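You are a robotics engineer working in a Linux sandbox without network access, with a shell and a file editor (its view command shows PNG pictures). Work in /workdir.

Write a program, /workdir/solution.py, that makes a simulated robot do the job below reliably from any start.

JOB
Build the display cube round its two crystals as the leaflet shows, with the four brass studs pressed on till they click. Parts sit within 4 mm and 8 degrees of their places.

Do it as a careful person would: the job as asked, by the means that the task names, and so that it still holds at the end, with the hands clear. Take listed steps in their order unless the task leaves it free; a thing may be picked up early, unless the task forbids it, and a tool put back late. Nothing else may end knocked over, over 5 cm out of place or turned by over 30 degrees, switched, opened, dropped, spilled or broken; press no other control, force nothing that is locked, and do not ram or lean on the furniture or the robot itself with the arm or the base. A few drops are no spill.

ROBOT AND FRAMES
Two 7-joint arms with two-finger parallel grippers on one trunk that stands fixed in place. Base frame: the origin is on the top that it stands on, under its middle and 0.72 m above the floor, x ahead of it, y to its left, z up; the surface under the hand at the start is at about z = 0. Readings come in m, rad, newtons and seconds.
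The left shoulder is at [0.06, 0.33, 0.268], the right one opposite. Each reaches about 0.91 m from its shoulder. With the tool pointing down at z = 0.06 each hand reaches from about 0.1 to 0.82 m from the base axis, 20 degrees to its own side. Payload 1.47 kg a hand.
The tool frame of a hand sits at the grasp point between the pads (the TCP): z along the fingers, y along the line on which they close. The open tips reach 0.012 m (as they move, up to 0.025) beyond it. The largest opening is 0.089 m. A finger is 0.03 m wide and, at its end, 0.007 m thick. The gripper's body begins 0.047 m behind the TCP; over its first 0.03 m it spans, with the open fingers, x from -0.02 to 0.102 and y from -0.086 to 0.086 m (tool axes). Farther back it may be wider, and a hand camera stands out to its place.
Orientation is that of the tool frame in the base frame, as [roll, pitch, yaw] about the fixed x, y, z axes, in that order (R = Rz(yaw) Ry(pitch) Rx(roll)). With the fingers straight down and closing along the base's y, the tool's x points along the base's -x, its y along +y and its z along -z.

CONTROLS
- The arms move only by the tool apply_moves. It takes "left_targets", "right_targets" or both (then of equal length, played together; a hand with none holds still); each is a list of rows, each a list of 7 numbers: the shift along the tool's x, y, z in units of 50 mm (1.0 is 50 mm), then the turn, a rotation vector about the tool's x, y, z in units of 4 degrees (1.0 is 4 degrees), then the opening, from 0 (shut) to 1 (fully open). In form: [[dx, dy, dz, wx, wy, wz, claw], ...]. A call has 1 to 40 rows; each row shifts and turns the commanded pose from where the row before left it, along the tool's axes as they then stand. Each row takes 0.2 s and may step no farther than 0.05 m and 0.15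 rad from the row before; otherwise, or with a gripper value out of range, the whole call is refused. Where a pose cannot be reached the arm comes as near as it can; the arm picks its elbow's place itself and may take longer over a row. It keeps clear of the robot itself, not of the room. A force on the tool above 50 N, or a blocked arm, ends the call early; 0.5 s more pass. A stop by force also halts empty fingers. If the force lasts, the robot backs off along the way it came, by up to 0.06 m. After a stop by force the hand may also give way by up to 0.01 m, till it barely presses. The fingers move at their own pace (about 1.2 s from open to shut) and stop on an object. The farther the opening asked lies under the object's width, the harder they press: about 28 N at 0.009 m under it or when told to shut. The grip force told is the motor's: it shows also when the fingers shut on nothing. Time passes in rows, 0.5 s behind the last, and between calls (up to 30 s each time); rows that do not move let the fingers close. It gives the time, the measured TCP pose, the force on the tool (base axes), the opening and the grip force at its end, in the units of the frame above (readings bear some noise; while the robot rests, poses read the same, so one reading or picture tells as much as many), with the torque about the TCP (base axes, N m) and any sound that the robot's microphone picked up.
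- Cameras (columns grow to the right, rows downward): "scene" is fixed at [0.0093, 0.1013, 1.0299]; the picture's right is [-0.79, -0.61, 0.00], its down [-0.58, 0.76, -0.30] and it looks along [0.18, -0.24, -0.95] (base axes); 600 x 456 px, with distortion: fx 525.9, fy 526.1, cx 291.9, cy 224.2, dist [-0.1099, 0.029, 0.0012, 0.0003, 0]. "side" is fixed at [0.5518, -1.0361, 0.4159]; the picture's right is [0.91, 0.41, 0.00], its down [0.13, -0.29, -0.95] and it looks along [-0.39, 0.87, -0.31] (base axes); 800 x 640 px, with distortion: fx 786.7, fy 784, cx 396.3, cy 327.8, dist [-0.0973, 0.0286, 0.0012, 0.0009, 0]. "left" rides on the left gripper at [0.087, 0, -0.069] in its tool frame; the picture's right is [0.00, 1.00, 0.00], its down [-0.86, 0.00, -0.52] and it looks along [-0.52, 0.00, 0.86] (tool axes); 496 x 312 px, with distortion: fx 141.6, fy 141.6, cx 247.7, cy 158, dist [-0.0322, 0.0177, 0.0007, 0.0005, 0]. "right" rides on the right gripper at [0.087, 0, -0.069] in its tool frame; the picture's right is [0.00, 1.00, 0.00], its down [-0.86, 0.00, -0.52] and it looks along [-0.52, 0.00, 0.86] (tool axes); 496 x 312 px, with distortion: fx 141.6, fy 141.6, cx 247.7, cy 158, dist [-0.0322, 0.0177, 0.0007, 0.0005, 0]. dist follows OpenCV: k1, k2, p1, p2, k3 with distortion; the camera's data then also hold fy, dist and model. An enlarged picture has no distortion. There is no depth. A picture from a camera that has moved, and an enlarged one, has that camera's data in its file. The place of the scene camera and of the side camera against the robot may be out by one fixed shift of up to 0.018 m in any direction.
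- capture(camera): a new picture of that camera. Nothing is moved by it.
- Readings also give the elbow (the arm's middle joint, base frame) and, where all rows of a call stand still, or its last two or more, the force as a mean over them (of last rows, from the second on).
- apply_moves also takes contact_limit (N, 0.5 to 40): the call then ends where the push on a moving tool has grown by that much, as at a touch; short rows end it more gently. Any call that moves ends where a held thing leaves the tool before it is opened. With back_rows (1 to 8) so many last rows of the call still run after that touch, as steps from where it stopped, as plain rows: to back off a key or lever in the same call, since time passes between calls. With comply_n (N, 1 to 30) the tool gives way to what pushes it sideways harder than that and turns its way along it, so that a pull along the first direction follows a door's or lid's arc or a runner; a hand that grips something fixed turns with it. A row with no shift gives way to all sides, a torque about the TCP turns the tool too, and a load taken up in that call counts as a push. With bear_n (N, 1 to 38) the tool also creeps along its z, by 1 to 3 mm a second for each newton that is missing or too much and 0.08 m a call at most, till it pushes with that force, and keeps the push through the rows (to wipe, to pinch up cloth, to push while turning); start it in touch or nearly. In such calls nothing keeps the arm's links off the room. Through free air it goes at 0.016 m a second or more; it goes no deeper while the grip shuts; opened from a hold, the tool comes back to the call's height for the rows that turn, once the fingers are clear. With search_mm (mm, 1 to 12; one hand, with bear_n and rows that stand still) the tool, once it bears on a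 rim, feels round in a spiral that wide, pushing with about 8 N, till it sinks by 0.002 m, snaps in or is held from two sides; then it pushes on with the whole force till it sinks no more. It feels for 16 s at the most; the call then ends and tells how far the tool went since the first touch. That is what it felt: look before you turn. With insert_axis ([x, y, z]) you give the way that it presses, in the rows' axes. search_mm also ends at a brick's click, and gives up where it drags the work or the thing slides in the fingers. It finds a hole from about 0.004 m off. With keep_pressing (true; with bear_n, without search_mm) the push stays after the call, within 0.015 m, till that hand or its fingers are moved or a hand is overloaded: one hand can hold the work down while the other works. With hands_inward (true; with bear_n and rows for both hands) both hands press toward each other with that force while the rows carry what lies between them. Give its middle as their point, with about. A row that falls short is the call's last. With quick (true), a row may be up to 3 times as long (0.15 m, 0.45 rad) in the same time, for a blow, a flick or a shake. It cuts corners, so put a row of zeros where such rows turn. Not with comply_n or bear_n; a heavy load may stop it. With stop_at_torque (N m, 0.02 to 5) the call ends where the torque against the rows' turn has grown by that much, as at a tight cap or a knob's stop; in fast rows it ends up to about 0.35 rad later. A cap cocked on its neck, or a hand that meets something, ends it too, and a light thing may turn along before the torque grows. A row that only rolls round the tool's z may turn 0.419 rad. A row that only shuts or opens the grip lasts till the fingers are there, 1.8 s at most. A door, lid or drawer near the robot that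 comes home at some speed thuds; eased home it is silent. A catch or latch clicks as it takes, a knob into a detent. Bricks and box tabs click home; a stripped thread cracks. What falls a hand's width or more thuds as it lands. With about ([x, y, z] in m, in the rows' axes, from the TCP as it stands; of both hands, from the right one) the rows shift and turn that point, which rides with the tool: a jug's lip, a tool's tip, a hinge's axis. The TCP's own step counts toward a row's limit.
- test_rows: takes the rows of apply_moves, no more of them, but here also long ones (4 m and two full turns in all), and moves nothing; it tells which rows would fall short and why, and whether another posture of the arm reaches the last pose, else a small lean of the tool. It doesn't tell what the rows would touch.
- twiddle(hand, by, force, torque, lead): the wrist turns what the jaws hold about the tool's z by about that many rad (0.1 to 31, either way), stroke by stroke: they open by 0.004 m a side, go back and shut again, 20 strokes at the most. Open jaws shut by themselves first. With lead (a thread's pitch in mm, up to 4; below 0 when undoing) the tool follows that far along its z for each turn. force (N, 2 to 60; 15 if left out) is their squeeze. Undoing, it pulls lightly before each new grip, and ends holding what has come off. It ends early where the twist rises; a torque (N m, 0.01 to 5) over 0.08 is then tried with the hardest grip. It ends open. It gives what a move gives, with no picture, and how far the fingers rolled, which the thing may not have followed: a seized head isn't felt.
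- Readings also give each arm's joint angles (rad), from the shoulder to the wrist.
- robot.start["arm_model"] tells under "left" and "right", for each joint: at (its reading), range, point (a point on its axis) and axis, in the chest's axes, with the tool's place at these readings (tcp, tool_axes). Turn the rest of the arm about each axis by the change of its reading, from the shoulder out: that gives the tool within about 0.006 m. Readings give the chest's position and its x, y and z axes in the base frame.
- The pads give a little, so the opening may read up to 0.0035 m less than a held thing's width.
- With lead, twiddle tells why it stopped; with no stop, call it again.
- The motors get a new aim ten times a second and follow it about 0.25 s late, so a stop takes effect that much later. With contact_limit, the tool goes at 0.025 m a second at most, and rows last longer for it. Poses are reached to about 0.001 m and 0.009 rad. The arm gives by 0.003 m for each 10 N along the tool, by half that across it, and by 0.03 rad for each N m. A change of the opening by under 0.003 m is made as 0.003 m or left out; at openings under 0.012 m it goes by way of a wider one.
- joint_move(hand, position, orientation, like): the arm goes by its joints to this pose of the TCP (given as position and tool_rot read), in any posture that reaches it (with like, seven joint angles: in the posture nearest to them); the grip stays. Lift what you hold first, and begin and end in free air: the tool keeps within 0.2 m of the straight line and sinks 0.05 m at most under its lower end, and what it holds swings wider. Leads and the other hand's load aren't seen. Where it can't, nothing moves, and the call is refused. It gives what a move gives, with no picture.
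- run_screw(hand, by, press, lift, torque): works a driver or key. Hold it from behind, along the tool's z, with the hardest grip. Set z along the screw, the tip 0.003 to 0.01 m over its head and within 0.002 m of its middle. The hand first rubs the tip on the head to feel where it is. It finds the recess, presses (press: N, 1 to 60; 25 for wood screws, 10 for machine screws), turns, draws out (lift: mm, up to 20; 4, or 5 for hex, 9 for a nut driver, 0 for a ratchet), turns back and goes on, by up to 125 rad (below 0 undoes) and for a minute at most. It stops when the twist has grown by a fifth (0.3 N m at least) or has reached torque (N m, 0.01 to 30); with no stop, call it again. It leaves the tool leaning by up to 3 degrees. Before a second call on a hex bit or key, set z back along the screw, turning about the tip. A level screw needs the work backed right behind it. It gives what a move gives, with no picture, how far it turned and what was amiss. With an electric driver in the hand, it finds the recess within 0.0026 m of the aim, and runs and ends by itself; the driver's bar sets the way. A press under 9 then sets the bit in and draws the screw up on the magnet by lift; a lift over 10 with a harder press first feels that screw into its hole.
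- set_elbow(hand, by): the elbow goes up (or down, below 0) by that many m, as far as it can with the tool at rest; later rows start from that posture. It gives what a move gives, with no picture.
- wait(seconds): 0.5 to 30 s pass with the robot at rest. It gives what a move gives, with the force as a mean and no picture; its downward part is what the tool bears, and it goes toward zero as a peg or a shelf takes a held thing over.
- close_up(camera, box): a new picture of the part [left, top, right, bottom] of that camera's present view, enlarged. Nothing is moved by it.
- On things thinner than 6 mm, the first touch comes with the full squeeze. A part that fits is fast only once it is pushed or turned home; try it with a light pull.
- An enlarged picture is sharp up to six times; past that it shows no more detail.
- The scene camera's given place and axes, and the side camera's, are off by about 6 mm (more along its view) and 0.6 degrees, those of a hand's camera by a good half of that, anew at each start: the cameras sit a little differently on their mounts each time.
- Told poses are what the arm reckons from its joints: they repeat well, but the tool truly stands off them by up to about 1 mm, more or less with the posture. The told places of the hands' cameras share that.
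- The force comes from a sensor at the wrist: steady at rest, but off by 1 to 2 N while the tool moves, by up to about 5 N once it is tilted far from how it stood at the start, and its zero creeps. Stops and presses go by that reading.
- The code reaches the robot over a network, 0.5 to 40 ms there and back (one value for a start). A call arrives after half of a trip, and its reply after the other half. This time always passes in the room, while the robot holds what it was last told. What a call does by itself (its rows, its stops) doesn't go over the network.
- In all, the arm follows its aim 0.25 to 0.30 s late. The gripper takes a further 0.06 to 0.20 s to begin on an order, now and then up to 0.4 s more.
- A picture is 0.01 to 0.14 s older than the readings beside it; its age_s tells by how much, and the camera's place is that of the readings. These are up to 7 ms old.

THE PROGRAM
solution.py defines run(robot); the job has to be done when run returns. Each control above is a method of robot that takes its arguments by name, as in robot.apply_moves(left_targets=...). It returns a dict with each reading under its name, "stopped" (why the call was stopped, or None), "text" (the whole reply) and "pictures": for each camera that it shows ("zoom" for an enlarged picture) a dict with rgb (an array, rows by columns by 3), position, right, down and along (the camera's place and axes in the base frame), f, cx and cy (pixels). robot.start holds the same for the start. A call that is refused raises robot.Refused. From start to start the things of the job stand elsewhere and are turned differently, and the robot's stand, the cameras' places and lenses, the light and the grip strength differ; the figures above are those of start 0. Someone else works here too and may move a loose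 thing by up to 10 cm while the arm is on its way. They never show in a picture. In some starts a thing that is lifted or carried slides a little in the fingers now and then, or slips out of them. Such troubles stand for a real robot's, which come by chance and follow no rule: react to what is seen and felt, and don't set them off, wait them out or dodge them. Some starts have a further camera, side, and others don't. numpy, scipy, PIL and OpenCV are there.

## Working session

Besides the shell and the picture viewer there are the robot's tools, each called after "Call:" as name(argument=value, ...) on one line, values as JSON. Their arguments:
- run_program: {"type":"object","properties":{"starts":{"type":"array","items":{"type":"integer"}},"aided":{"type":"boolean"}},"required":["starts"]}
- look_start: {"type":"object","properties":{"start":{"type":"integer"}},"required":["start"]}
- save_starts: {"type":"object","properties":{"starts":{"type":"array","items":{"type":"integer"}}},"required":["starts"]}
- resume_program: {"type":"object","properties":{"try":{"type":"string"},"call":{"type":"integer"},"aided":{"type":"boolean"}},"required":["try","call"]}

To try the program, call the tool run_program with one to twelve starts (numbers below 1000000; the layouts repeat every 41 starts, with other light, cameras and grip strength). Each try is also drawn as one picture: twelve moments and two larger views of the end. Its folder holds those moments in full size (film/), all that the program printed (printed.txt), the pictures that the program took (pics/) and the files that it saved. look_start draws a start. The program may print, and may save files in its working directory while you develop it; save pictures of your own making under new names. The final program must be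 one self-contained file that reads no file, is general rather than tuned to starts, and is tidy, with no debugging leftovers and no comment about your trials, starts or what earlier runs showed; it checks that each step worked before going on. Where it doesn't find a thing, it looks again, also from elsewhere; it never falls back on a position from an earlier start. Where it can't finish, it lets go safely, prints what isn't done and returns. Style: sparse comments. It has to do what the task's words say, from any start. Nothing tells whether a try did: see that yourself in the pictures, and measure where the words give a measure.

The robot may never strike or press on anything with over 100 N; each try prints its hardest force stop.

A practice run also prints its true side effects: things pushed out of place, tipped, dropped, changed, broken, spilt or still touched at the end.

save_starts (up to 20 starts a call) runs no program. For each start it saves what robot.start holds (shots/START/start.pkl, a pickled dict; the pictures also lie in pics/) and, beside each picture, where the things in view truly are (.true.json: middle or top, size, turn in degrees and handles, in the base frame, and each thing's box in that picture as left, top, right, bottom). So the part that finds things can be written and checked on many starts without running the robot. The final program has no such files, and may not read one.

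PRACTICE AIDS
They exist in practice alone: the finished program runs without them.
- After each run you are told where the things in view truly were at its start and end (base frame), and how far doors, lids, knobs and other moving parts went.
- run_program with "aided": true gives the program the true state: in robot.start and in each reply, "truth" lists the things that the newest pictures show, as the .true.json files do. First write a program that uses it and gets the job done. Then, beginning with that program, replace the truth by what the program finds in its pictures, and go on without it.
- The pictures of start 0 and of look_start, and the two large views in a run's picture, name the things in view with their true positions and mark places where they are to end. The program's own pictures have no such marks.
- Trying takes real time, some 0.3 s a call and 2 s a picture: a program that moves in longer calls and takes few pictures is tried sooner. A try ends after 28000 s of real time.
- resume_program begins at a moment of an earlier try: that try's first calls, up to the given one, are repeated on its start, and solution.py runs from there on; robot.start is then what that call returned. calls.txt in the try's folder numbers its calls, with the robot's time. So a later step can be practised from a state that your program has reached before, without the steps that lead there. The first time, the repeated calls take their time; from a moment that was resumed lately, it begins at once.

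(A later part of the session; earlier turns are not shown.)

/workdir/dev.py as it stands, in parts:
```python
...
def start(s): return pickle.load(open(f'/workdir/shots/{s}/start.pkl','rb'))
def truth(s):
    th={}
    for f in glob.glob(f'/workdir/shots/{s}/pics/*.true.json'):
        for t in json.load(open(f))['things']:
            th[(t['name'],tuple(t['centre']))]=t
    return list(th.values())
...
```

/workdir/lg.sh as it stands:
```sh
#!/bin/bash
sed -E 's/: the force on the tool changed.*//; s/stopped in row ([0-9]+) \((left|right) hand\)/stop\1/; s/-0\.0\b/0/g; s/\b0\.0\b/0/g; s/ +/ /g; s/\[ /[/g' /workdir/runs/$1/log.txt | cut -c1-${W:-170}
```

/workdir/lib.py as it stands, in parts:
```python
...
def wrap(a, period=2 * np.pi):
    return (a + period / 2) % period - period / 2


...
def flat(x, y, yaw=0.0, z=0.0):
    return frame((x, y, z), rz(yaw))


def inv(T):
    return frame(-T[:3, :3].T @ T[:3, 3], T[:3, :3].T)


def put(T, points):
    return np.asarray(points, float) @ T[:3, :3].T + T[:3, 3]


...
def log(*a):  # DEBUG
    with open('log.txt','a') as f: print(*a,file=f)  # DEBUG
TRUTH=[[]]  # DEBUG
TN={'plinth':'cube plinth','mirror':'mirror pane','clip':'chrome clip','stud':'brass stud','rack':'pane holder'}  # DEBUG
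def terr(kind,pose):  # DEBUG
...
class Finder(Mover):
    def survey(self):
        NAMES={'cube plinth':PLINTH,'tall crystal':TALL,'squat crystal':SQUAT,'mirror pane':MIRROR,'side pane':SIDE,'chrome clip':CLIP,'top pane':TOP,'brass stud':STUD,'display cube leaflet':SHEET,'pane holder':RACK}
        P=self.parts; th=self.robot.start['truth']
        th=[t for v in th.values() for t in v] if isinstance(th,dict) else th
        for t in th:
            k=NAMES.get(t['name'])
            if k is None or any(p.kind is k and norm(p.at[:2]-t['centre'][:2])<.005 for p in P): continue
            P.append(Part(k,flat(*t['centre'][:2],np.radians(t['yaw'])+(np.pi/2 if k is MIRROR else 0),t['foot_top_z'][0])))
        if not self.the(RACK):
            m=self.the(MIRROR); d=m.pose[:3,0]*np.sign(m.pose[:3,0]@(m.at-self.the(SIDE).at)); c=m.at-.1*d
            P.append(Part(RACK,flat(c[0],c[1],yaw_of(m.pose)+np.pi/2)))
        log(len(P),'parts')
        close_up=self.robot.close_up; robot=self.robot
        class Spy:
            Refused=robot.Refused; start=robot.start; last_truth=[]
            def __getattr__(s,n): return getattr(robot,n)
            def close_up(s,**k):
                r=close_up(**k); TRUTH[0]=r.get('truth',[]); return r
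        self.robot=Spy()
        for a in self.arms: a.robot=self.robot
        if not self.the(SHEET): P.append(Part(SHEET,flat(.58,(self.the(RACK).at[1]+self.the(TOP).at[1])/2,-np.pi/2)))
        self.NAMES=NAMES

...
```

```bash
cd /workdir && for s in 8 0; do echo "== $s"; ./lg.sh 015_start$s | tail -14; done; echo == 3;  ./lg.sh 015_start3 | tail -26; echo == 5; ./lg.sh 015_start5 | tail -44; echo == 6; ./lg.sh 015_start6 | tail -12; grep "LOST\|DROPPED\|again\|blocked" runs/015*/log.txt
```

```text
== 8
 press 7 [0 0.4 -1.5 | 0.1 0 0] [0.1 0.7 6.5] 
 press 13 [0.4 0.3 -0.8 | 0.2 0 0] [0.2 0.2 11.7] 
 press 19 [0.1 -0.6 -0.2 | 0.1 -0.1 0] [0.4 1.3 17.9] heard: snap
 eased [0.6 0.6 -0.5 | -0.2 0 0] [0.4 0.7 1.7] 
 measure stud [-80.4 -32.3 138.7 | 0.6 0.2 151.2] 0.93 TRUE[0.6 -1.6 0.3] t0
pick stud right 0.55 0.016 0.016 relay 539.8
 sight stud [112.5 -447.0 0 | 0 0 -137.0] was [113.0 -448.0 0 | 0 0 -137.0] 0.8 0.84 TRUE[0.3 1.1 -0. ] t0
 gap 0.016 [-0.7 0.6 0.3] [-0.1 0.6 0.5 | 0 0 -0.1]
 grip [-0.3 0.2 0 | 0 0 0] 0.78 TRUE[0.6 0.2 -0. ] t0
 lifted 0.016 [-0.8 0.6 0. ] None
refused it found no way there; nothing moved [-0.72 -0.448 0.2448 2.8826 0.3406 1.1327 0.1602]
refused it found no way there; nothing moved [-0.72 -0.448 0.2448 2.8826 0.3406 1.1327 0.1602]
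refused it found no way there; nothing moved [-0.72 -0.448 0.2448 2.8826 0.3406 1.1327 0.1602]
refused it found no way there; nothing moved [-0.72 -0.448 0.2448 2.8826 0.3406 1.1327 0.1602]
== 0
 at [-0.6 0.1 1.2 | -0.1 -0.1 -0.4] [0.2 0.7 9. ] 0.0161 
 at [-1.3 0.7 1.4 | -0.1 -0.1 -0.4] [-0.1 1.1 3.2] 0.0161 
 measure stud [-76.9 -32.7 138.9 | 0.5 0 -119.6] 0.95 TRUE[0.9 -3.3 2.2] t0
 touch [-0.5 0.2 -2.6 | 0.2 0 0] [0.1 0.2 1.8]
 press 7 [-0.9 0.7 -2.0 | 0 0 0] [0.3 0.9 7.4] 
 press 13 [-0.4 0.2 -1.4 | -0.1 -0.1 0.2] [0.4 0.1 13.1] 
 press 19 [-0.5 -0.1 -0.4 | 0.1 0 0.1] [0.2 0.6 18.8] heard: snap
 eased [-0.8 0.3 -1.2 | 0.1 -0.1 0.1] [0.2 0.6 4.6] 
 measure stud [-76.8 -32.3 138.2 | 0.9 -0.1 -119.6] 0.94 TRUE[1.4 -3.1 0.9] t0
pick stud right 0.55 0.016 0.016 relay 491.8
refused it found no way there; nothing moved [1.4994 1.503 -2.2201 2.6819 0.582 2.2835 2.4224]
refused it found no way there; nothing moved [1.6245 1.6537 -1.9037 2.9489 0.9316 2.1757 2.4874]
refused it found no way there; nothing moved [1.6245 1.6537 -1.9037 2.9489 0.9316 2.1757 2.4874]
refused it found no way there; nothing moved [1.6245 1.6537 -1.9037 2.9489 0.9316 2.1757 2.4874]
== 3
 at [-0.5 -0.1 10.8 | 0 0.1 0.2] [0.6 0.2 0. ] 0.0128 |stop4
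 at [-0.1 0.3 10.7 | 0.1 -0.2 -0.2] [1.9 0.1 6.5] 0.0128 
 at [0.4 3.1 1.8 | 0.3 -0.1 -0.2] [0.5 0.4 0.4] 0.0128 |stop8: it sank and bears again, or is held from two sides; is now the measured one
 at [0.4 2.9 1.8 | 0.3 -0.1 -0.2] [0.7 0.5 0.1] 0.0128 
 measure clip [-77.6 30.3 118.1 | 0.3 -0.1 179.2] 0.79 TRUE[-0.5 0.1 -0.1] t0
pick clip left 0 0.0132 0.016 330.5
 sight clip [245.9 -107.8 0 | 0 0 26.5] was [245.0 -108.0 0 | 0 0 27.0] 0.65 0.8 TRUE[-0.9 0.2 0. ] t0
 gap 0.0128 [1. 0.3 0.2] [-0.2 -0.1 0.1 | 0.1 0 0]
 grip [0.9 0.1 0 | 0 0 0] 0.55 TRUE[-1. -0.4 -0. ] t0
 lifted 0.0128 [0.5 0.4 -0.5] None
 measure plinth [0.1 -0.2 0 | 0 0 -0.1] 0.92 TRUE[0.3 -1.2 0. ] t0
 load 0.41 [0.1 -0.6 -2.8 | -0.4 0 0] 0.7 0.0128 TRUE[-0.8 -0.7 -3.2] t0
 measure side pane [78.4 -3.0 18.0 | 0.3 0.1 -0.7] 0.67 TRUE[-0.1 1.6 0.5] t0
 at [-1.0 -0.7 3.2 | 0.1 -0.1 -0.2] [1.2 0.3 0.4] 0.0128 |stop8
 at [0 -0.2 3.0 | -0.4 0.1 0.3] [2.1 0.5 6.9] 0.0128 
 at [0 -0.2 3.0 | -0.4 0.1 0.3] [2.1 0.5 6.9] 0.0128 
 load 0.42 [-0.1 -0.9 -2.8 | -0.4 0 0] 0.81 0.0128 TRUE[-0.4 -0.2 -2.9] t0
 measure side pane [78.4 -3.0 18.0 | 0.3 0.1 -0.5] 0.86 TRUE[-0.1 1.6 0.5] t0
 at [1.1 0.2 3.2 | -0.3 0.1 0] [1.3 0.3 0.8] 0.0128 |stop8
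 at [0.2 0.4 3.1 | -0.2 0 0] [2.8 0.4 6.8] 0.0128 
 at [1.6 2.4 3.6 | -0.4 -0.1 0.4] [2.8 0.1 8.2] 0.0128 
 load 0.44 [-0.3 -0.6 -2.6 | -0.4 0 0] 0.82 0.0128 TRUE[-0.4 -0.3 -2.9] t1
 measure side pane [76.6 -0.1 18.0 | 0.3 0 -0.2] 0.51 TRUE[0.9 -3.4 2.5] t4
 at [-0.1 -0.5 12.1 | 0.4 0.3 0.1] [0.6 0.6 -0.6] 0.0128 |stop3
 at [0.9 2.0 6.7 | 0.1 -0.3 0.1] [0.6 0.4 -0.6] 0.0128 
 at [2.0 3.3 2.9 | -0.4 -0.2 0.9] [1.9 -0.2 7.7] 0.0128 
== 5
 measure plinth [0.1 -0.1 0 | 0 0 0] 0.97 TRUE[-1. 0.4 0. ] t0
 at [0.3 0.2 0.1 | 0.1 0 -0.2] [0. -0.3 0.4] 0.0049 |stop15
 at [-0.1 0.6 0 | 0.1 -0.1 -0.1] [0.9 0.6 7.5] 0.0049 
 at [-0.1 0.6 0 | 0.1 -0.1 -0.1] [0.9 0.6 7.5] 0.0049 
 at [-0.2 0.8 0.3 | 0 -0.4 -0.1] [2.2 -1.8 2.3] 0.0049 
 measure mirror [-0.6 55.8 18.0 | 0.1 -0.1 90.1] 1.0 TRUE[0.7 0.5 -0.1] t0
pick side pane left -0.25 0.005 0.016 167.1
 sight side pane [226.5 436.6 10.0 | 0 -0.1 -102.8] was [226.0 438.0 10.0 | 0 0 -103.0] 0.84 0.95 TRUE[-1.2 -0.8 0.5] t0
 gap 0.0051 [-0.5 0.8 0.5] [0.4 0.3 0.4 | 0.1 0.1 0]
 grip [0.7 0.1 0 | 0 0 0] 0.68 TRUE[-1.2 -0.7 0.5] t0
 lifted 0.0049 [-1. -0.4 -0.3] None
 measure plinth [-0.2 0 0 | 0 0 0] 0.9 TRUE[-0.7 0.3 0. ] t0
 load 0.57 [0.3 0.1 1.4 | 0.5 0 0] 0.6 0.0049 TRUE[-0.7 -0.1 -0. ] t0
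 measure plinth [0.2 0.2 0 | 0 0 0] 0.86 TRUE[-0.9 0.2 0. ] t0
 at [0.2 0.5 0.1 | -0.1 0.1 0] [-1.1 -0.5 0.9] 0.0049 |stop15
 at [0 0.2 0.1 | 0.1 0 -0.1] [0.6 -0.6 6.7] 0.0049 
 at [0 0.2 0.1 | 0.1 0 -0.1] [0.6 -0.6 6.7] 0.0049 
 at [-0.2 -0.1 -0.2 | -0.1 0.1 -0.1] [-0.6 -0.7 0.6] 0.0049 
 measure side pane [-78.3 0.1 18.0 | -0.1 0.1 -0.2] 0.89 TRUE[-0.7 -1. 0.5] t0
pick side pane left 0 0.005 0.016 200.6
 sight side pane [254.7 512.1 10.0 | 0 0 -102.9] was [244.0 516.0 10.0 | 0 0 -103.0] 0.81 0.95 TRUE[-0.5 -11.1 0.5] t0
pick side pane left 0 0.005 0.016 204.4
 sight side pane [243.0 515.1 10.0 | 0 0.4 -102.8] was [254.7 512.1 10.0 | 0 0 -102.9] 0.82 0.93 TRUE[-0.6 1. 0.5] t0
pick side pane left 0 0.005 0.016 206.4
 sight side pane [242.9 515.4 10.0 | 0 0.5 -102.9] was [243.0 515.1 10.0 | 0 0.4 -102.8] 0.82 0.96 TRUE[-0.3 1.2 0.5] t0
 gap 0.0049 [0.2 0. 0. ] [-0.4 0.4 -0.4 | -0.1 -0.1 0]
 grip [0.8 0 0 | 0 0 0] 0.7 TRUE[-0.6 1.4 0.5] t0
 lifted 0.0049 [0. -0.3 -0.7] None
 measure plinth [-0.6 -0.9 0 | 0 0 0] 0.84 TRUE[-0.3 1.1 0. ] t0
 load 0.04 [-0.8 0.5 0.1 | -0.3 -0.2 0.1] 0.71 0.0049 TRUE[-0.4 1.5 -0.4] t0
 measure plinth [-0.1 -0.7 0 | 0 0 0] 0.7 TRUE[-0.2 1.8 0. ] t0
 at [0.1 0.3 22.0 | 0 0.1 0.1] [-0.1 0. 0.4] 0.0049 |stop4
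 at [-0.1 0.4 21.6 | 0.6 0 -0.4] [0.8 -0.6 6.5] 0.0049 
 at [0.8 -1.9 13.9 | 0.8 -0.5 -0.2] [-0.1 0. 0.2] 0.0049 |stop8: it sank and bears again, or is held from two sides; is now the measured one
 load 0.27 [-0.5 0.6 0.2 | -0.8 0 0.1] 0.58 0.0049 TRUE[-0.1 3.3 1.6] t8
 measure plinth [0 0.1 0 | 0 0 -0.1] 0.71 TRUE[-0.2 1.7 0. ] t0
 at [0.8 0.6 14.8 | 0.1 -0.2 0.4] [0.3 0.1 0.5] 0.0049 |stop8
 at [0.4 0.5 14.3 | 0.3 0.1 -0.1] [0.6 2.1 8. ] 0.0049 
 at [0.5 -5.2 7.5 | -0.1 -1.0 0] [0.5 2.1 1. ] 0.0049 |stop8: it sank and bears again, or is held from two sides; is now the measured one
 load 0.03 [-0.8 0.3 0.1 | -0.4 -0.1 0.1] 0.49 0.0049 TRUE[-0.7 3.7 3.9] t15
 measure plinth [0.1 0 0 | 0 0 0] 0.7 TRUE[-0.3 1.7 0. ] t0
 at [0.6 -0.5 8.6 | 0 0.2 0] [-0.1 1.1 0.5] 0.0049 |stop11
 at [0.8 -0.3 8.6 | 0 -0.3 -0.1] [2.3 2.3 6.9] 0.0049 
 at [0.6 -4.5 5.7 | -0.7 2.6 -0.3] [3.1 -3.6 9.3] 0.0051 
== 6
 sight clip [428.5 -356.7 0 | 0 0 -73.3] was [429.0 -357.0 0 | 0 0 -74.0] 0.7 0.81 TRUE[0.5 0.3 0. ] t0
 gap 0.0133 [0.1 0.3 -0.1] [-0.4 -0.3 0.4 | 0.1 -0.1 0.1]
 grip [-1.4 -0.1 0 | 0 0 0] 0.72 TRUE[0.6 0.8 0. ] t0
 lifted 0.0133 [0. 0.2 -0.1] None
 measure plinth [-0.7 -1.9 0 | 0 0 0] 0.75 TRUE[-0.1 1.9 -0. ] t0
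 load 0.52 [0.3 0.2 1.0 | 0.9 0 0.1] 0.69 0.0127 TRUE[3.2 -0.7 0.2] t0
 measure side pane [79.6 0.7 18.0 | -1.2 -0.3 0.6] 0.76 TRUE[-1.3 0.6 0.5] t0
 at [-0.2 0.1 6.1 | 0.1 0.2 0.1] [-0.5 0.1 0.4] 0.0127 |stop6
 at [-0.5 1.1 1.5 | 0.1 0.2 0.1] [-0.3 0.2 -0.1] 0.0127 
 at [-0.5 1.1 1.5 | 0.1 0.2 0.1] [-0.3 0.2 -0.1] 0.0127 
 at [-0.5 1.0 1.5 | 0.1 0.2 0.1] [-0.4 0.2 -0.1] 0.0127 
 measure clip [78.5 -30.2 118.6 | 0.1 0.2 -178.7] 0.79 TRUE[0.9 -0.6 -0.6] t0
runs/015_start3/log.txt:  at [0.4 3.1 1.8 | 0.3 -0.1 -0.2] [0.5 0.4 0.4] 0.0128 |stopped in row 8 (left hand): it sank and bears again, or is held from two sides;  is now the measured one
runs/015_start5/log.txt:  at [0.8 -1.9 13.9 | 0.8 -0.5 -0.2] [-0.1  0.   0.2] 0.0049 |stopped in row 8 (left hand): it sank and bears again, or is held from two sides;  is now the measured one
runs/015_start5/log.txt:  at [0.5 -5.2 7.5 | -0.1 -1.0 0.0] [0.5 2.1 1. ] 0.0049 |stopped in row 8 (left hand): it sank and bears again, or is held from two sides;  is now the measured one
runs/015_start6/log.txt:LOST the plinth is not where it was
runs/015_start6/log.txt:again [311.9 -101.4 -0.0 | -0.0 -0.0 -89.7] [0.315, -0.102, 0.02] -88.0 0
runs/015_start8/log.txt:LOST the plinth is not where it was
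runs/015_start8/log.txt:again [280.5 -86.9 0.0 | 0.0 0.0 177.6] [0.284, -0.089, 0.02] 178.0 0
```

```bash
cd /workdir && ls runs/015_start5/*.jpg | sed 's/.*\///' | tail -22 | tr '\n' ' '; echo; ls runs/015_start3/*.jpg | sed 's/.*\///' | tail -24 | tr '\n' ' '; cat mos.py; ./lg.sh 015_start3 | grep -n "mount\|bias"; ./lg.sh 015_start5 | grep -n "mount\|bias"
```

```text
s024_grip_mirror.jpg s025_measure_plinth.jpg s026_load_mirror.jpg s027_measure_plinth.jpg s028_measure_mirror.jpg s029_sight_side_pane.jpg s030_grip_side_pane.jpg s031_measure_plinth.jpg s032_load_side_pane.jpg s033_measure_plinth.jpg s034_measure_side_pane.jpg s035_sight_side_pane.jpg s036_sight_side_pane.jpg s037_sight_side_pane.jpg s038_grip_side_pane.jpg s039_measure_plinth.jpg s040_load_side_pane.jpg s041_measure_plinth.jpg s042_load_side_pane.jpg s043_measure_plinth.jpg s044_load_side_pane.jpg s045_measure_plinth.jpg 
s038_load_side_pane.jpg s039_measure_plinth.jpg s040_measure_side_pane.jpg s041_sight_clip.jpg s042_grip_clip.jpg s043_measure_plinth.jpg s044_load_clip.jpg s045_measure_side_pane.jpg s046_measure_clip.jpg s047_sight_clip.jpg s048_grip_clip.jpg s049_measure_plinth.jpg s050_load_clip.jpg s051_measure_side_pane.jpg s052_measure_clip.jpg s053_sight_clip.jpg s054_grip_clip.jpg s055_measure_plinth.jpg s056_load_clip.jpg s057_measure_side_pane.jpg s058_load_clip.jpg s059_measure_side_pane.jpg s060_load_clip.jpg s061_measure_side_pane.jpg import cv2,glob,numpy as np,sys
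def mos(files,cols,out='/tmp/m.png',w=None):
    ims=[cv2.imread(f) if isinstance(f,str) else f for f in files]
    if w: ims=[cv2.resize(i,(w,int(i.shape[0]*w/i.shape[1])),interpolation=cv2.INTER_AREA) for i in ims]
    H=max(i.shape[0] for i in ims);W=max(i.shape[1] for i in ims)
    rows=(len(ims)+cols-1)//cols
    M=np.zeros((rows*H,cols*W,3),np.uint8)
    for k,i in enumerate(ims):
        M[k//cols*H:k//cols*H+i.shape[0],k%cols*W:k%cols*W+i.shape[1]]=i
    cv2.imwrite(out,M)
if __name__=='__main__':
    mos(sys.argv[3:],int(sys.argv[1]),w=int(sys.argv[2]) or None)
8:mount [1.7322 -0.559 -4.6661 6.4215 -0.8364 0.6047 -2.2914 0.7601 -0.4958 -0.2278 0.2313 0.4666] 0.2705234153956784 0.77636165599242
9:bias [0. 0. -0.4958] [341.4 236.9 0 | 0 0 -91.9]
14:mount [1.1733 2.4617 4.7691 -1.0804 -1.4383 10.9128 -3.11 -3.877 -0.0996 3.0318 0.0389 -10.4991] 0.27285606017192265 0.7571079929448133
15:bias [0.0033 -0.2208 -0.0996] [341.4 236.9 0 | 0 0 -92.1]
8:mount [2.1557 -2.4655 -0.561 8.499 1.5202 -6.2382 -5.253 -0.2966 -0.8571 0.8483 0.0439 6.9866] 0.21600422585824167 0.7100299892093029
9:bias [0. 0. -0.8571] [311.2 211.5 0 | 0 0 -90.0]
14:mount [-0.2749 -2.1161 3.3456 5.1423 -1.1604 9.1408 1.0033 0.3093 0.5141 2.2281 0.9158 -8.2895] 0.2006458410070034 0.6650394034809826
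15:bias [0.3213 1.1767 0.5141] [311.2 211.5 0 | 0 0 -90.2]
```

```bash
cd /workdir && python3 mos.py 3 496 runs/015_start5/s03[5789]*.jpg runs/015_start5/s04[01]*.jpg runs/015_start3/s04[059]*.jpg runs/015_start3/s05[167]*.jpg
```

```text
(no output)
```

View /tmp/m.png

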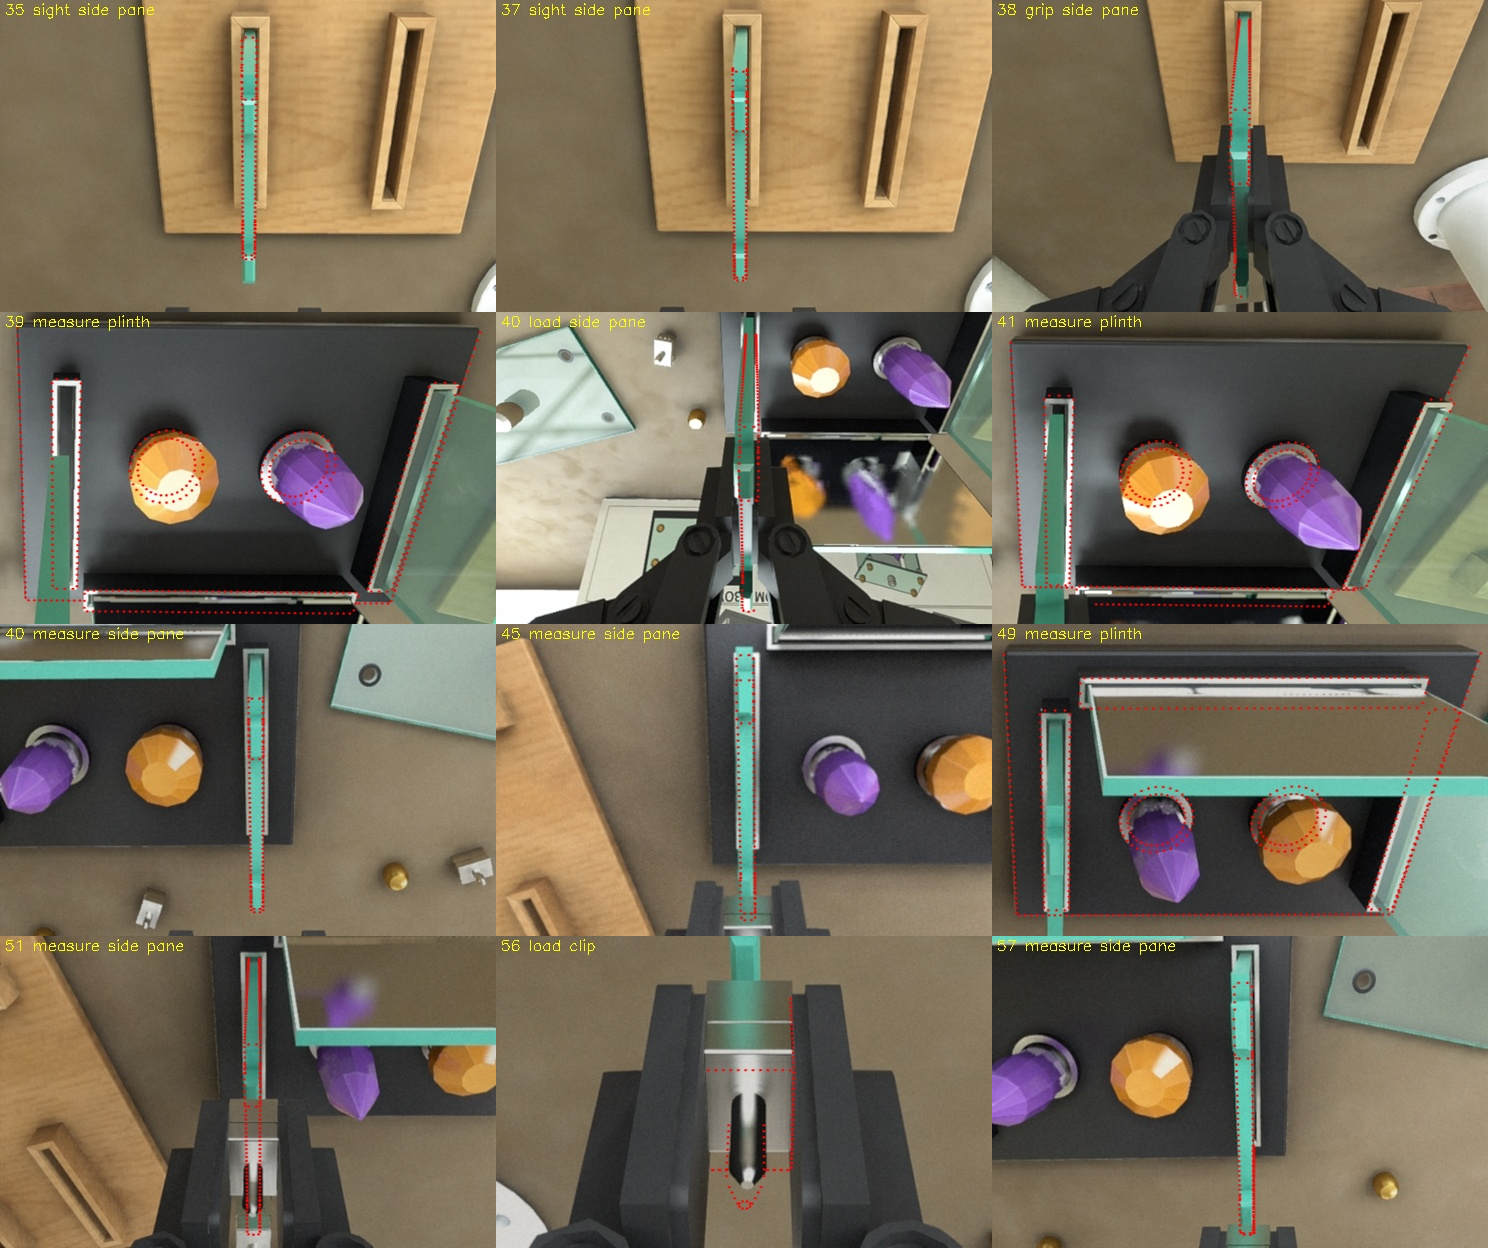

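```bash
cd /workdir && cat > slides.py <<'EOF'
import re,sys,glob,numpy as np
for f in sorted(sum([glob.glob(f'runs/{p}*/log.txt') for p in sys.argv[1:]],[])):
    out=[];g=None;n=0
    for l in open(f):
        if l.startswith('pick'): name=' '.join(l.split()[1:3]); 
        m=re.search(r'TRUE\[(.*?)\] t(\d+)',l)
        if l.startswith('  grip') and m: g=np.array(m[1].split(),float); n+=1
        if l.startswith('  load') and m and g is not None:
            d=np.array(m[1].split(),float)-g
            if abs(d[2])>1.4 or int(m[2])>1 or np.hypot(*d[:2])>3.5: out.append(f'#{n} {name} {d.round(1)} t{m[2]}')
            g=None
        if 'DROPPED' in l: out.append(f'#{n} {name} DROP')
        if l.startswith('LOST'): out.append(f'#{n} '+l[9:20].strip())
    print(f[5:-8],n,'; '.join(out))
EOF
python3 slides.py 011 012 015; ./lg.sh 015_start6 | sed -n 1,60p | cut -c1-130
```

```text
012_start13 14 
012_start2 16 #3 mirror left DROP; #3 mirror is n; #10 top pane is
012_start22 15 #1 squat cryst
012_start8 0 #0 plinth is n; #0 plinth is n; #0 plinth is n; #0 plinth is n
015_start0 14 
015_start3 8 #6 clip right [-0.2  1.3 -0.7] t2; #7 clip left [ 1.  -0.9 -1.5] t0; #8 clip left [ 0.2 -0.3 -3.2] t0
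015_start4 16 
015_start5 5 
015_start6 9 #5 plinth is n
015_start8 15 #0 plinth is n
16 parts
cal left [307.8 -103.5 0.1 | 0 -0.3 -89.8] 0.97
cal left [311.9 -104.4 2.8 | 0 -0.2 -89.9] 0.93
cal left [314.4 -102.8 0.2 | 0.1 -0.3 -89.8] 0.99
cal left [313.6 -100.3 2.2 | 0.1 -0.2 -89.8] 0.95
cal left [310.1 -97.7 0.5 | 0.2 0 -89.9] 0.98
mount [2.6545 1.577 1.8244 -3.8599 -2.4008 1.0536 3.7113 0.705 -0.2978 0.687 -5.3609 -1.2642] 0.3370020339394183 0.817451188414426
bias [0. 0. -0.2978] [310.8 -101.4 0 | 0 0 -90.0]
cal right [310.1 -101.4 2.9 | 0 -0.1 -90.4] 0.95
cal right [309.8 -102.6 3.0 | -0.1 -0.2 -90.2] 0.98
cal right [308.6 -98.5 2.6 | 0 -0.1 -90.2] 0.98
cal right [313.3 -99.1 3.0 | 0 0 -90.2] 1.0
cal right [310.0 -97.3 2.6 | -0.1 0.1 -90.1] 0.97
cal right [314.1 -99.0 3.4 | 0 0 -90.1] 0.97
mount [2.6569 -0.602 2.8672 3.0104 0.3774 -9.4111 0.8403 -3.3934 -0.0079 -4.3724 -0.2334 7.3271] 0.47626489274617734 1.17289128386
bias [-0.0771 1.5348 -0.0079] [310.8 -101.4 0 | 0 0 -89.7]
pick tall crystal left -0.2 0.0285 0.016 40.9
 sight tall crystal [181.5 -182.7 0 | 0 0 78.0] was [185.0 -181.0 0 | 0 0 78.0] 0.64 0.95 TRUE[2.4 -3. -0. ] t0
 gap 0.0289 [0. 0. 0.8] [0.4 -0.2 0.5 | -0.1 0.2 -0.2]
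 grip [-0.8 0.6 0 | 0 0 0] 0.72 TRUE[2. -3.9 0. ] t0
 lifted 0.0289 [0.3 0.3 -0.6] None
 measure plinth [-0.1 -0.2 0 | 0 0 -0.1] 0.96 TRUE[-1.3 1.4 0. ] t0
 load 0.67 [-0.1 0 -0.2 | -0.4 0 0] 0.66 0.0289 TRUE[1.6 -2.4 -0.2] t0
 measure plinth [-0.3 -0.5 0 | 0 0 0] 0.88 TRUE[-1. 1.9 0. ] t0
 at [0.4 0.4 5.5 | 0 0.1 0.2] [-0.4 0.2 0.2] 0.0289 |stop5
 at [-0.6 2.4 0.1 | 0.5 -0.2 -0.1] [2.1 1.4 2.9] 0.0289 
 at [-0.6 2.4 0.1 | 0.5 -0.2 -0.1] [2.1 1.4 2.9] 0.0289 
 at [-0.6 2.3 0.1 | 0.5 -0.2 -0.1] [2.1 1.5 2.7] 0.0289 
 measure tall crystal [-32.5 -8.5 18.1 | 0.4 -0.3 89.9] 0.72 TRUE[1.6 -1.2 -0.1] t0
pick squat crystal left 0 0.0375 0.016 77.8
 sight squat crystal [291.7 -280.4 0 | 0 0 -89.0] was [294.0 -280.0 0 | 0 0 -89.0] 0.53 0.67 TRUE[-0.4 2.3 0.5] t0
 gap 0.0377 [0.3 0.4 1.1] [-0.2 -0.5 0.1 | 0 -0.1 -0.2]
 grip [-0.5 0.4 0 | 0 0 0] 0.45 TRUE[1.3 -0. 0.5] t0
 lifted 0.0377 [0.6 0.2 -0.3] None
 measure plinth [-0.2 0 0 | 0 0 0.1] 0.87 TRUE[-0.7 1.8 0. ] t0
 load 0.43 [-0.8 0 0.4 | -0.1 0 0] 0.57 0.0377 TRUE[1.3 -0.2 -0.3] t0
 measure plinth [-0.5 0 0 | 0 0 -0.1] 0.59 TRUE[-0.2 1.8 0. ] t0
 at [-0.1 -0.1 -0.3 | -0.1 -0.1 0] [0.5 0. 1. ] 0.0377 |stop7
 at [0 0.1 -0.4 | -0.1 0.2 0] [-0.3 -0.2 8.2] 0.0377 
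 at [0 0.1 -0.4 | -0.1 0.2 0] [-0.3 -0.2 8.2] 0.0377 
 at [0 0.3 -0.3 | 0.1 0.2 0] [0.3 0.3 1.2] 0.0377 
 measure squat crystal [30.7 -8.9 18.7 | 0.1 0.1 90.0] 0.81 TRUE[1.6 -0.1 -0.2] t0
pick mirror left 0 0.005 0.016 103.2
 sight mirror [394.1 211.5 10.0 | 0 0 13.0] was [395.0 212.0 10.0 | 0 0 13.0] 0.84 1.0 TRUE[1. 0.3 -0. ] t0
 gap 0.0047 [0.4 0.5 0.4] [0.6 -0.8 -0.7 | 0 0.1 0]
 grip [-1.0 0 0 | 0 0 0] 0.9 TRUE[1.2 0.3 -0. ] t0
 lifted 0.0047 [0.2 0.3 -0.5] None
 measure plinth [1.9 0.4 0 | 0 0 -0.1] 0.89 TRUE[-2.1 1.4 0. ] t0
 load 0.8 [0.1 -0.5 0.9 | 0 0 0] 0.86 0.0047 TRUE[2. 0.9 -0.3] t0
 measure plinth [-0.4 0.6 0 | 0 0 0] 0.92 TRUE[-1.7 0.8 0. ] t0
 at [0.1 0.5 17.0 | 0.2 0.1 0.1] [-0.5 -0.1 -0.9] 0.0052 |stop7
 at [-0.6 1.4 10.1 | -0.1 0 0] [1.9 -1.5 0.1] 0.0052 
 at [-0.4 1.5 0.4 | 0 0 0.4] [0.6 -5. 7.5] 0.0052 
 at [-0.3 1.5 0.5 | -0.1 0.1 0.4] [-0.2 -2.3 0.6] 0.0052 
 measure mirror [-1.4 55.0 18.0 | 0 0 90.1] 0.96 TRUE[1.8 0.3 -0. ] t0
pick side pane right 0 0.005 0.016 156.4
 sight side pane [256.6 137.9 10.0 | 0 0.3 -76.6] was [258.0 139.0 10.0 | 0 0 -77.0] 0.84 0.96 TRUE[-1. 1.6 0.5] t0
 gap 0.0047 [0.2 -0.6 0.1] [0.1 0 0.1 | 0 0.2 0.1]
 grip [0.2 0.2 0 | 0 0 0] 0.68 TRUE[-2.2 1.7 0.5] t0
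 lifted 0.0047 [0.1 0. -0.5] None
```

```bash
cd /workdir && python3 - <<'EOF'
import dev,mos
mos.mos([dev.start(s)['pictures']['scene']['rgb'][...,::-1].copy() for s in range(1,13)],4,w=480)
for s in range(0,40):
    st=dev.start(s); p=st['pictures']['scene']
    print(s,p['rgb'].shape[:2],round(p['f']),[round(x,2) for x in p['position']],[round(x,2) for x in p['along']],'side' in st['pictures'],[round(x,2) for x in st['left_position']],[round(x,2) for x in st['right_position']]) if s<14 else 0
EOF
```

```text
0 (456, 600) 526 [np.float64(0.01), np.float64(0.1), np.float64(1.03)] [np.float64(0.18), np.float64(-0.24), np.float64(-0.95)] True [0.39, 0.03, 0.33] [0.21, -0.7, 0.32]
1 (456, 600) 418 [np.float64(-0.09), np.float64(-0.07), np.float64(1.12)] [np.float64(0.28), np.float64(0.1), np.float64(-0.96)] True [0.44, 0.46, 0.28] [0.39, -0.06, 0.3]
2 (456, 600) 551 [np.float64(0.13), np.float64(-0.04), np.float64(1.04)] [np.float64(0.18), np.float64(-0.08), np.float64(-0.98)] True [0.39, -0.03, 0.29] [0.37, -0.39, 0.31]
3 (456, 600) 518 [np.float64(0.43), np.float64(-0.66), np.float64(0.39)] [np.float64(-0.27), np.float64(0.89), np.float64(-0.37)] True [0.33, 0.49, 0.31] [0.39, 0.05, 0.28]
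4 (456, 600) 475 [np.float64(0.21), np.float64(0.09), np.float64(1.03)] [np.float64(0.02), np.float64(0.16), np.float64(-0.99)] True [0.35, 0.45, 0.35] [0.39, 0.05, 0.29]
5 (456, 600) 554 [np.float64(0.49), np.float64(-0.99), np.float64(0.55)] [np.float64(-0.31), np.float64(0.88), np.float64(-0.36)] True [0.36, 0.41, 0.31] [0.46, 0.02, 0.32]
6 (456, 600) 523 [np.float64(0.2), np.float64(-0.11), np.float64(1.13)] [np.float64(0.07), np.float64(-0.0), np.float64(-1.0)] True [0.39, 0.03, 0.32] [0.23, -0.69, 0.27]
7 (456, 600) 540 [np.float64(-0.08), np.float64(0.23), np.float64(1.0)] [np.float64(0.35), np.float64(-0.24), np.float64(-0.91)] True [0.43, 0.18, 0.26] [0.38, -0.1, 0.31]
8 (456, 600) 552 [np.float64(0.05), np.float64(-0.13), np.float64(0.99)] [np.float64(0.24), np.float64(-0.02), np.float64(-0.97)] True [0.46, 0.03, 0.25] [0.47, -0.4, 0.25]
9 (456, 600) 527 [np.float64(-0.02), np.float64(-0.12), np.float64(1.02)] [np.float64(0.32), np.float64(0.1), np.float64(-0.94)] True [0.45, 0.09, 0.27] [0.41, -0.26, 0.32]
10 (456, 600) 527 [np.float64(0.01), np.float64(-0.13), np.float64(1.01)] [np.float64(0.28), np.float64(0.13), np.float64(-0.95)] True [0.39, 0.25, 0.3] [0.43, -0.17, 0.28]
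11 (456, 600) 534 [np.float64(0.46), np.float64(-0.66), np.float64(0.32)] [np.float64(-0.31), np.float64(0.92), np.float64(-0.25)] True [0.45, 0.49, 0.25] [0.46, 0.06, 0.25]
12 (456, 600) 270 [np.float64(-0.09), np.float64(0.01), np.float64(0.76)] [np.float64(0.4), np.float64(0.04), np.float64(-0.92)] True [0.45, 0.41, 0.28] [0.39, -0.04, 0.31]
13 (456, 600) 554 [np.float64(0.11), np.float64(0.21), np.float64(1.05)] [np.float64(0.26), np.float64(-0.12), np.float64(-0.96)] True [0.36, 0.37, 0.35] [0.51, 0.04, 0.27]
```

View /tmp/m.png

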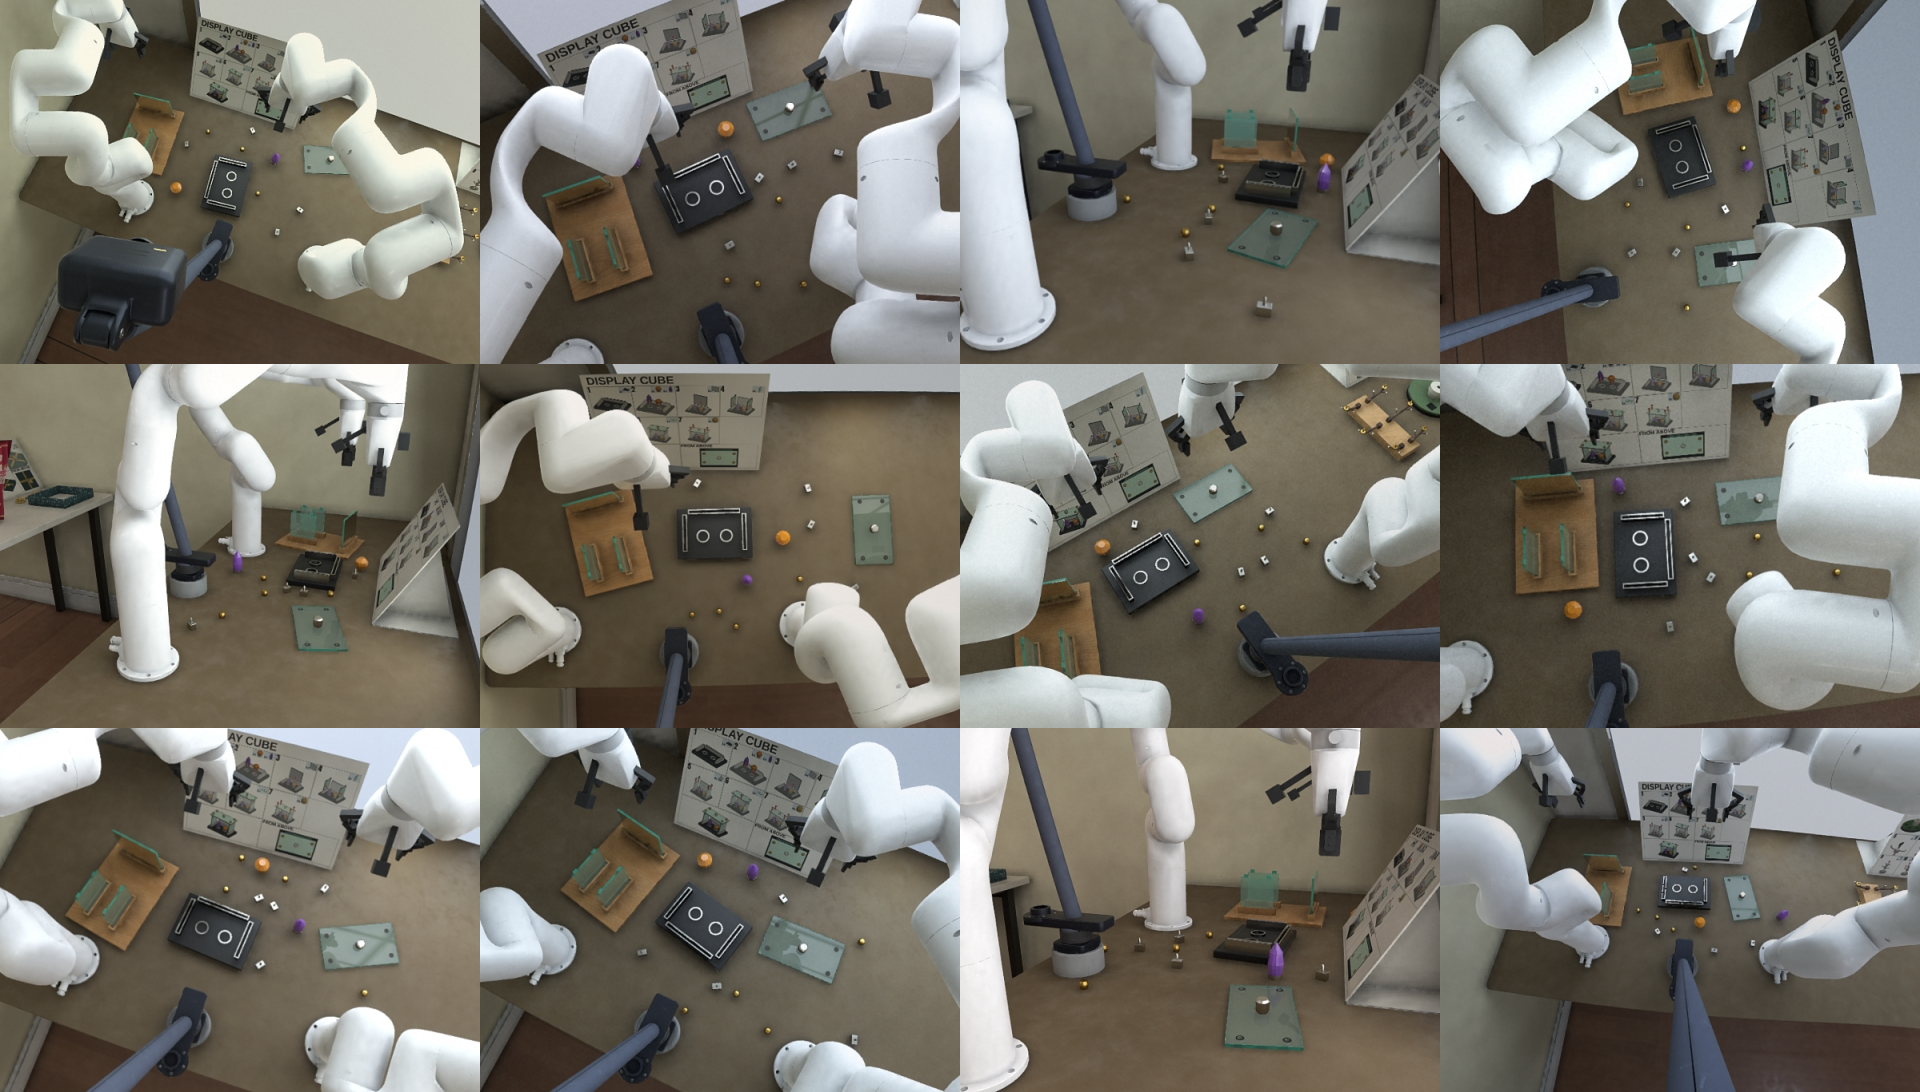

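```bash
cd /workdir && cat off.py | head -40; python3 - <<'EOF'
import dev,numpy as np
from lib import *
np.set_printoptions(precision=3,suppress=True,linewidth=200)
A=[];Z=[]
for s in range(40):
    T=dev.truth(s); g=lambda n:[t for t in T if t['name']==n]
    if g('pane holder') and g('mirror pane') and len(g('side pane'))==2:
        r=g('pane holder')[0]; R=flat(*r['centre'][:2],np.radians(r['yaw']))
        sp=sorted([put(inv(R),t['centre'])[:2] for t in g('side pane')],key=lambda p:p[0])
        A.append(np.r_[put(inv(R),g('mirror pane')[0]['centre'])[:2],sp[0],sp[1],wrap(g('mirror pane')[0]['yaw']-r['yaw'],360),r['size']])
    if g('display cube leaflet'):
        l=g('display cube leaflet')[0]; L=flat(*l['centre'][:2],np.radians(l['yaw']))
        Z+=[put(inv(L),t['centre'])[:2] for t in T if t['name'] in('brass stud','chrome clip','tall crystal','squat crystal')]
A=np.array(A); print(len(A),A.mean(0),A.std(0)); Z=np.array(Z); print(Z.min(0),Z.max(0),np.percentile(Z,[2,98],axis=0))
EOF
```

```text
import time,sys
from dev import *
import lib
from lib import *
class R: pass
NAMES={'cube plinth':PLINTH,'tall crystal':TALL,'squat crystal':SQUAT,'mirror pane':MIRROR,'side pane':SIDE,'chrome clip':CLIP,'top pane':TOP,'brass stud':STUD,'display cube leaflet':SHEET,'pane holder':RACK}
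def true_parts(th):
    P=[]
    for t in th:
        k=NAMES.get(t['name'])
        if k is None or any(p.kind is k and norm(p.at[:2]-t['centre'][:2])<.005 for p in P): continue
        P.append(Part(k,flat(*t['centre'][:2],np.radians(t['yaw'])+(np.pi/2 if k is MIRROR else 0),t['foot_top_z'][0])))
    g=lambda k:[p for p in P if p.kind is k]
    if not g(RACK):
        m=g(MIRROR)[0]; d=m.pose[:3,0]*np.sign(m.pose[:3,0]@(m.at-g(SIDE)[0].at)); c=m.at-.1*d
        P.append(Part(RACK,flat(c[0],c[1],yaw_of(m.pose)+np.pi/2)))
    return P
def bench(s,cls=None):
    r=R(); r.start=start(s); b=(cls or Bench)(r); b.parts=true_parts(truth(s)); b.builders=list(b.arms)
    if not b.the(SHEET): b.parts.append(Part(SHEET,flat(.596,round((b.the(RACK).at[1]*.5+b.the(TOP).at[1]*.5)-.02,1),-np.pi/2)))
    return b
def places(b):
    P=b.the(PLINTH).pose
    o=[(TALL,flat(-RING_X,RING_Y,0,FLOOR)),(SQUAT,flat(RING_X,RING_Y,0,FLOOR)),(MIRROR,flat(0,BACK_Y,np.pi/2,FLOOR))]+[(SIDE,flat(x,0,0,FLOOR)) for x in(-SIDE_X,SIDE_X)]
    o+=[(CLIP,flat(x,y,0,.118)) for x in(-SIDE_X,SIDE_X) for y in(-TAB_Y,TAB_Y)]+[(TOP,flat(0,0,0,.134))]+[(STUD,flat(x,y,0,.139)) for x in(-SIDE_X,SIDE_X) for y in(-TAB_Y,TAB_Y)]
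    return [(k,P@T) for k,T in o]
if __name__=='__main__':
  for s in map(int,sys.argv[1:]):
    b=bench(s); t0=time.time(); out=[]
    for a in b.arms: a.q=b.resting(a)
    for k,T in places(b):
        p=[p for p in b.every(k) if not p.placed][0]
        try: w,spot=b.plan(p,T); tag=('' if spot is None else '*')+('!' if w.opening-w.grip.width<.01 else '')+('p' if w.grip in k.spare_grips else '')
        except Trouble: w=None
        out.append(f"{k.name[:2]}:{tag}{w.arm.name[0].upper()}{w.tilt if w.tilt else ''}" if w else f"{k.name[:2]}:FAIL{p.at[:2].round(3)}")
        p.pose,p.placed=T,True
    print(s,' '.join(out),'%.0fs'%(time.time()-t0),flush=True)
9 [-0.     0.1   -0.04  -0.05   0.04  -0.05   0.     0.19   0.26   0.028] [0.001 0.    0.001 0.    0.    0.    0.    0.    0.    0.   ]
[-0.254 -0.597] [ 0.439 -0.06 ] [[-0.139 -0.543]
 [ 0.397 -0.129]]
```

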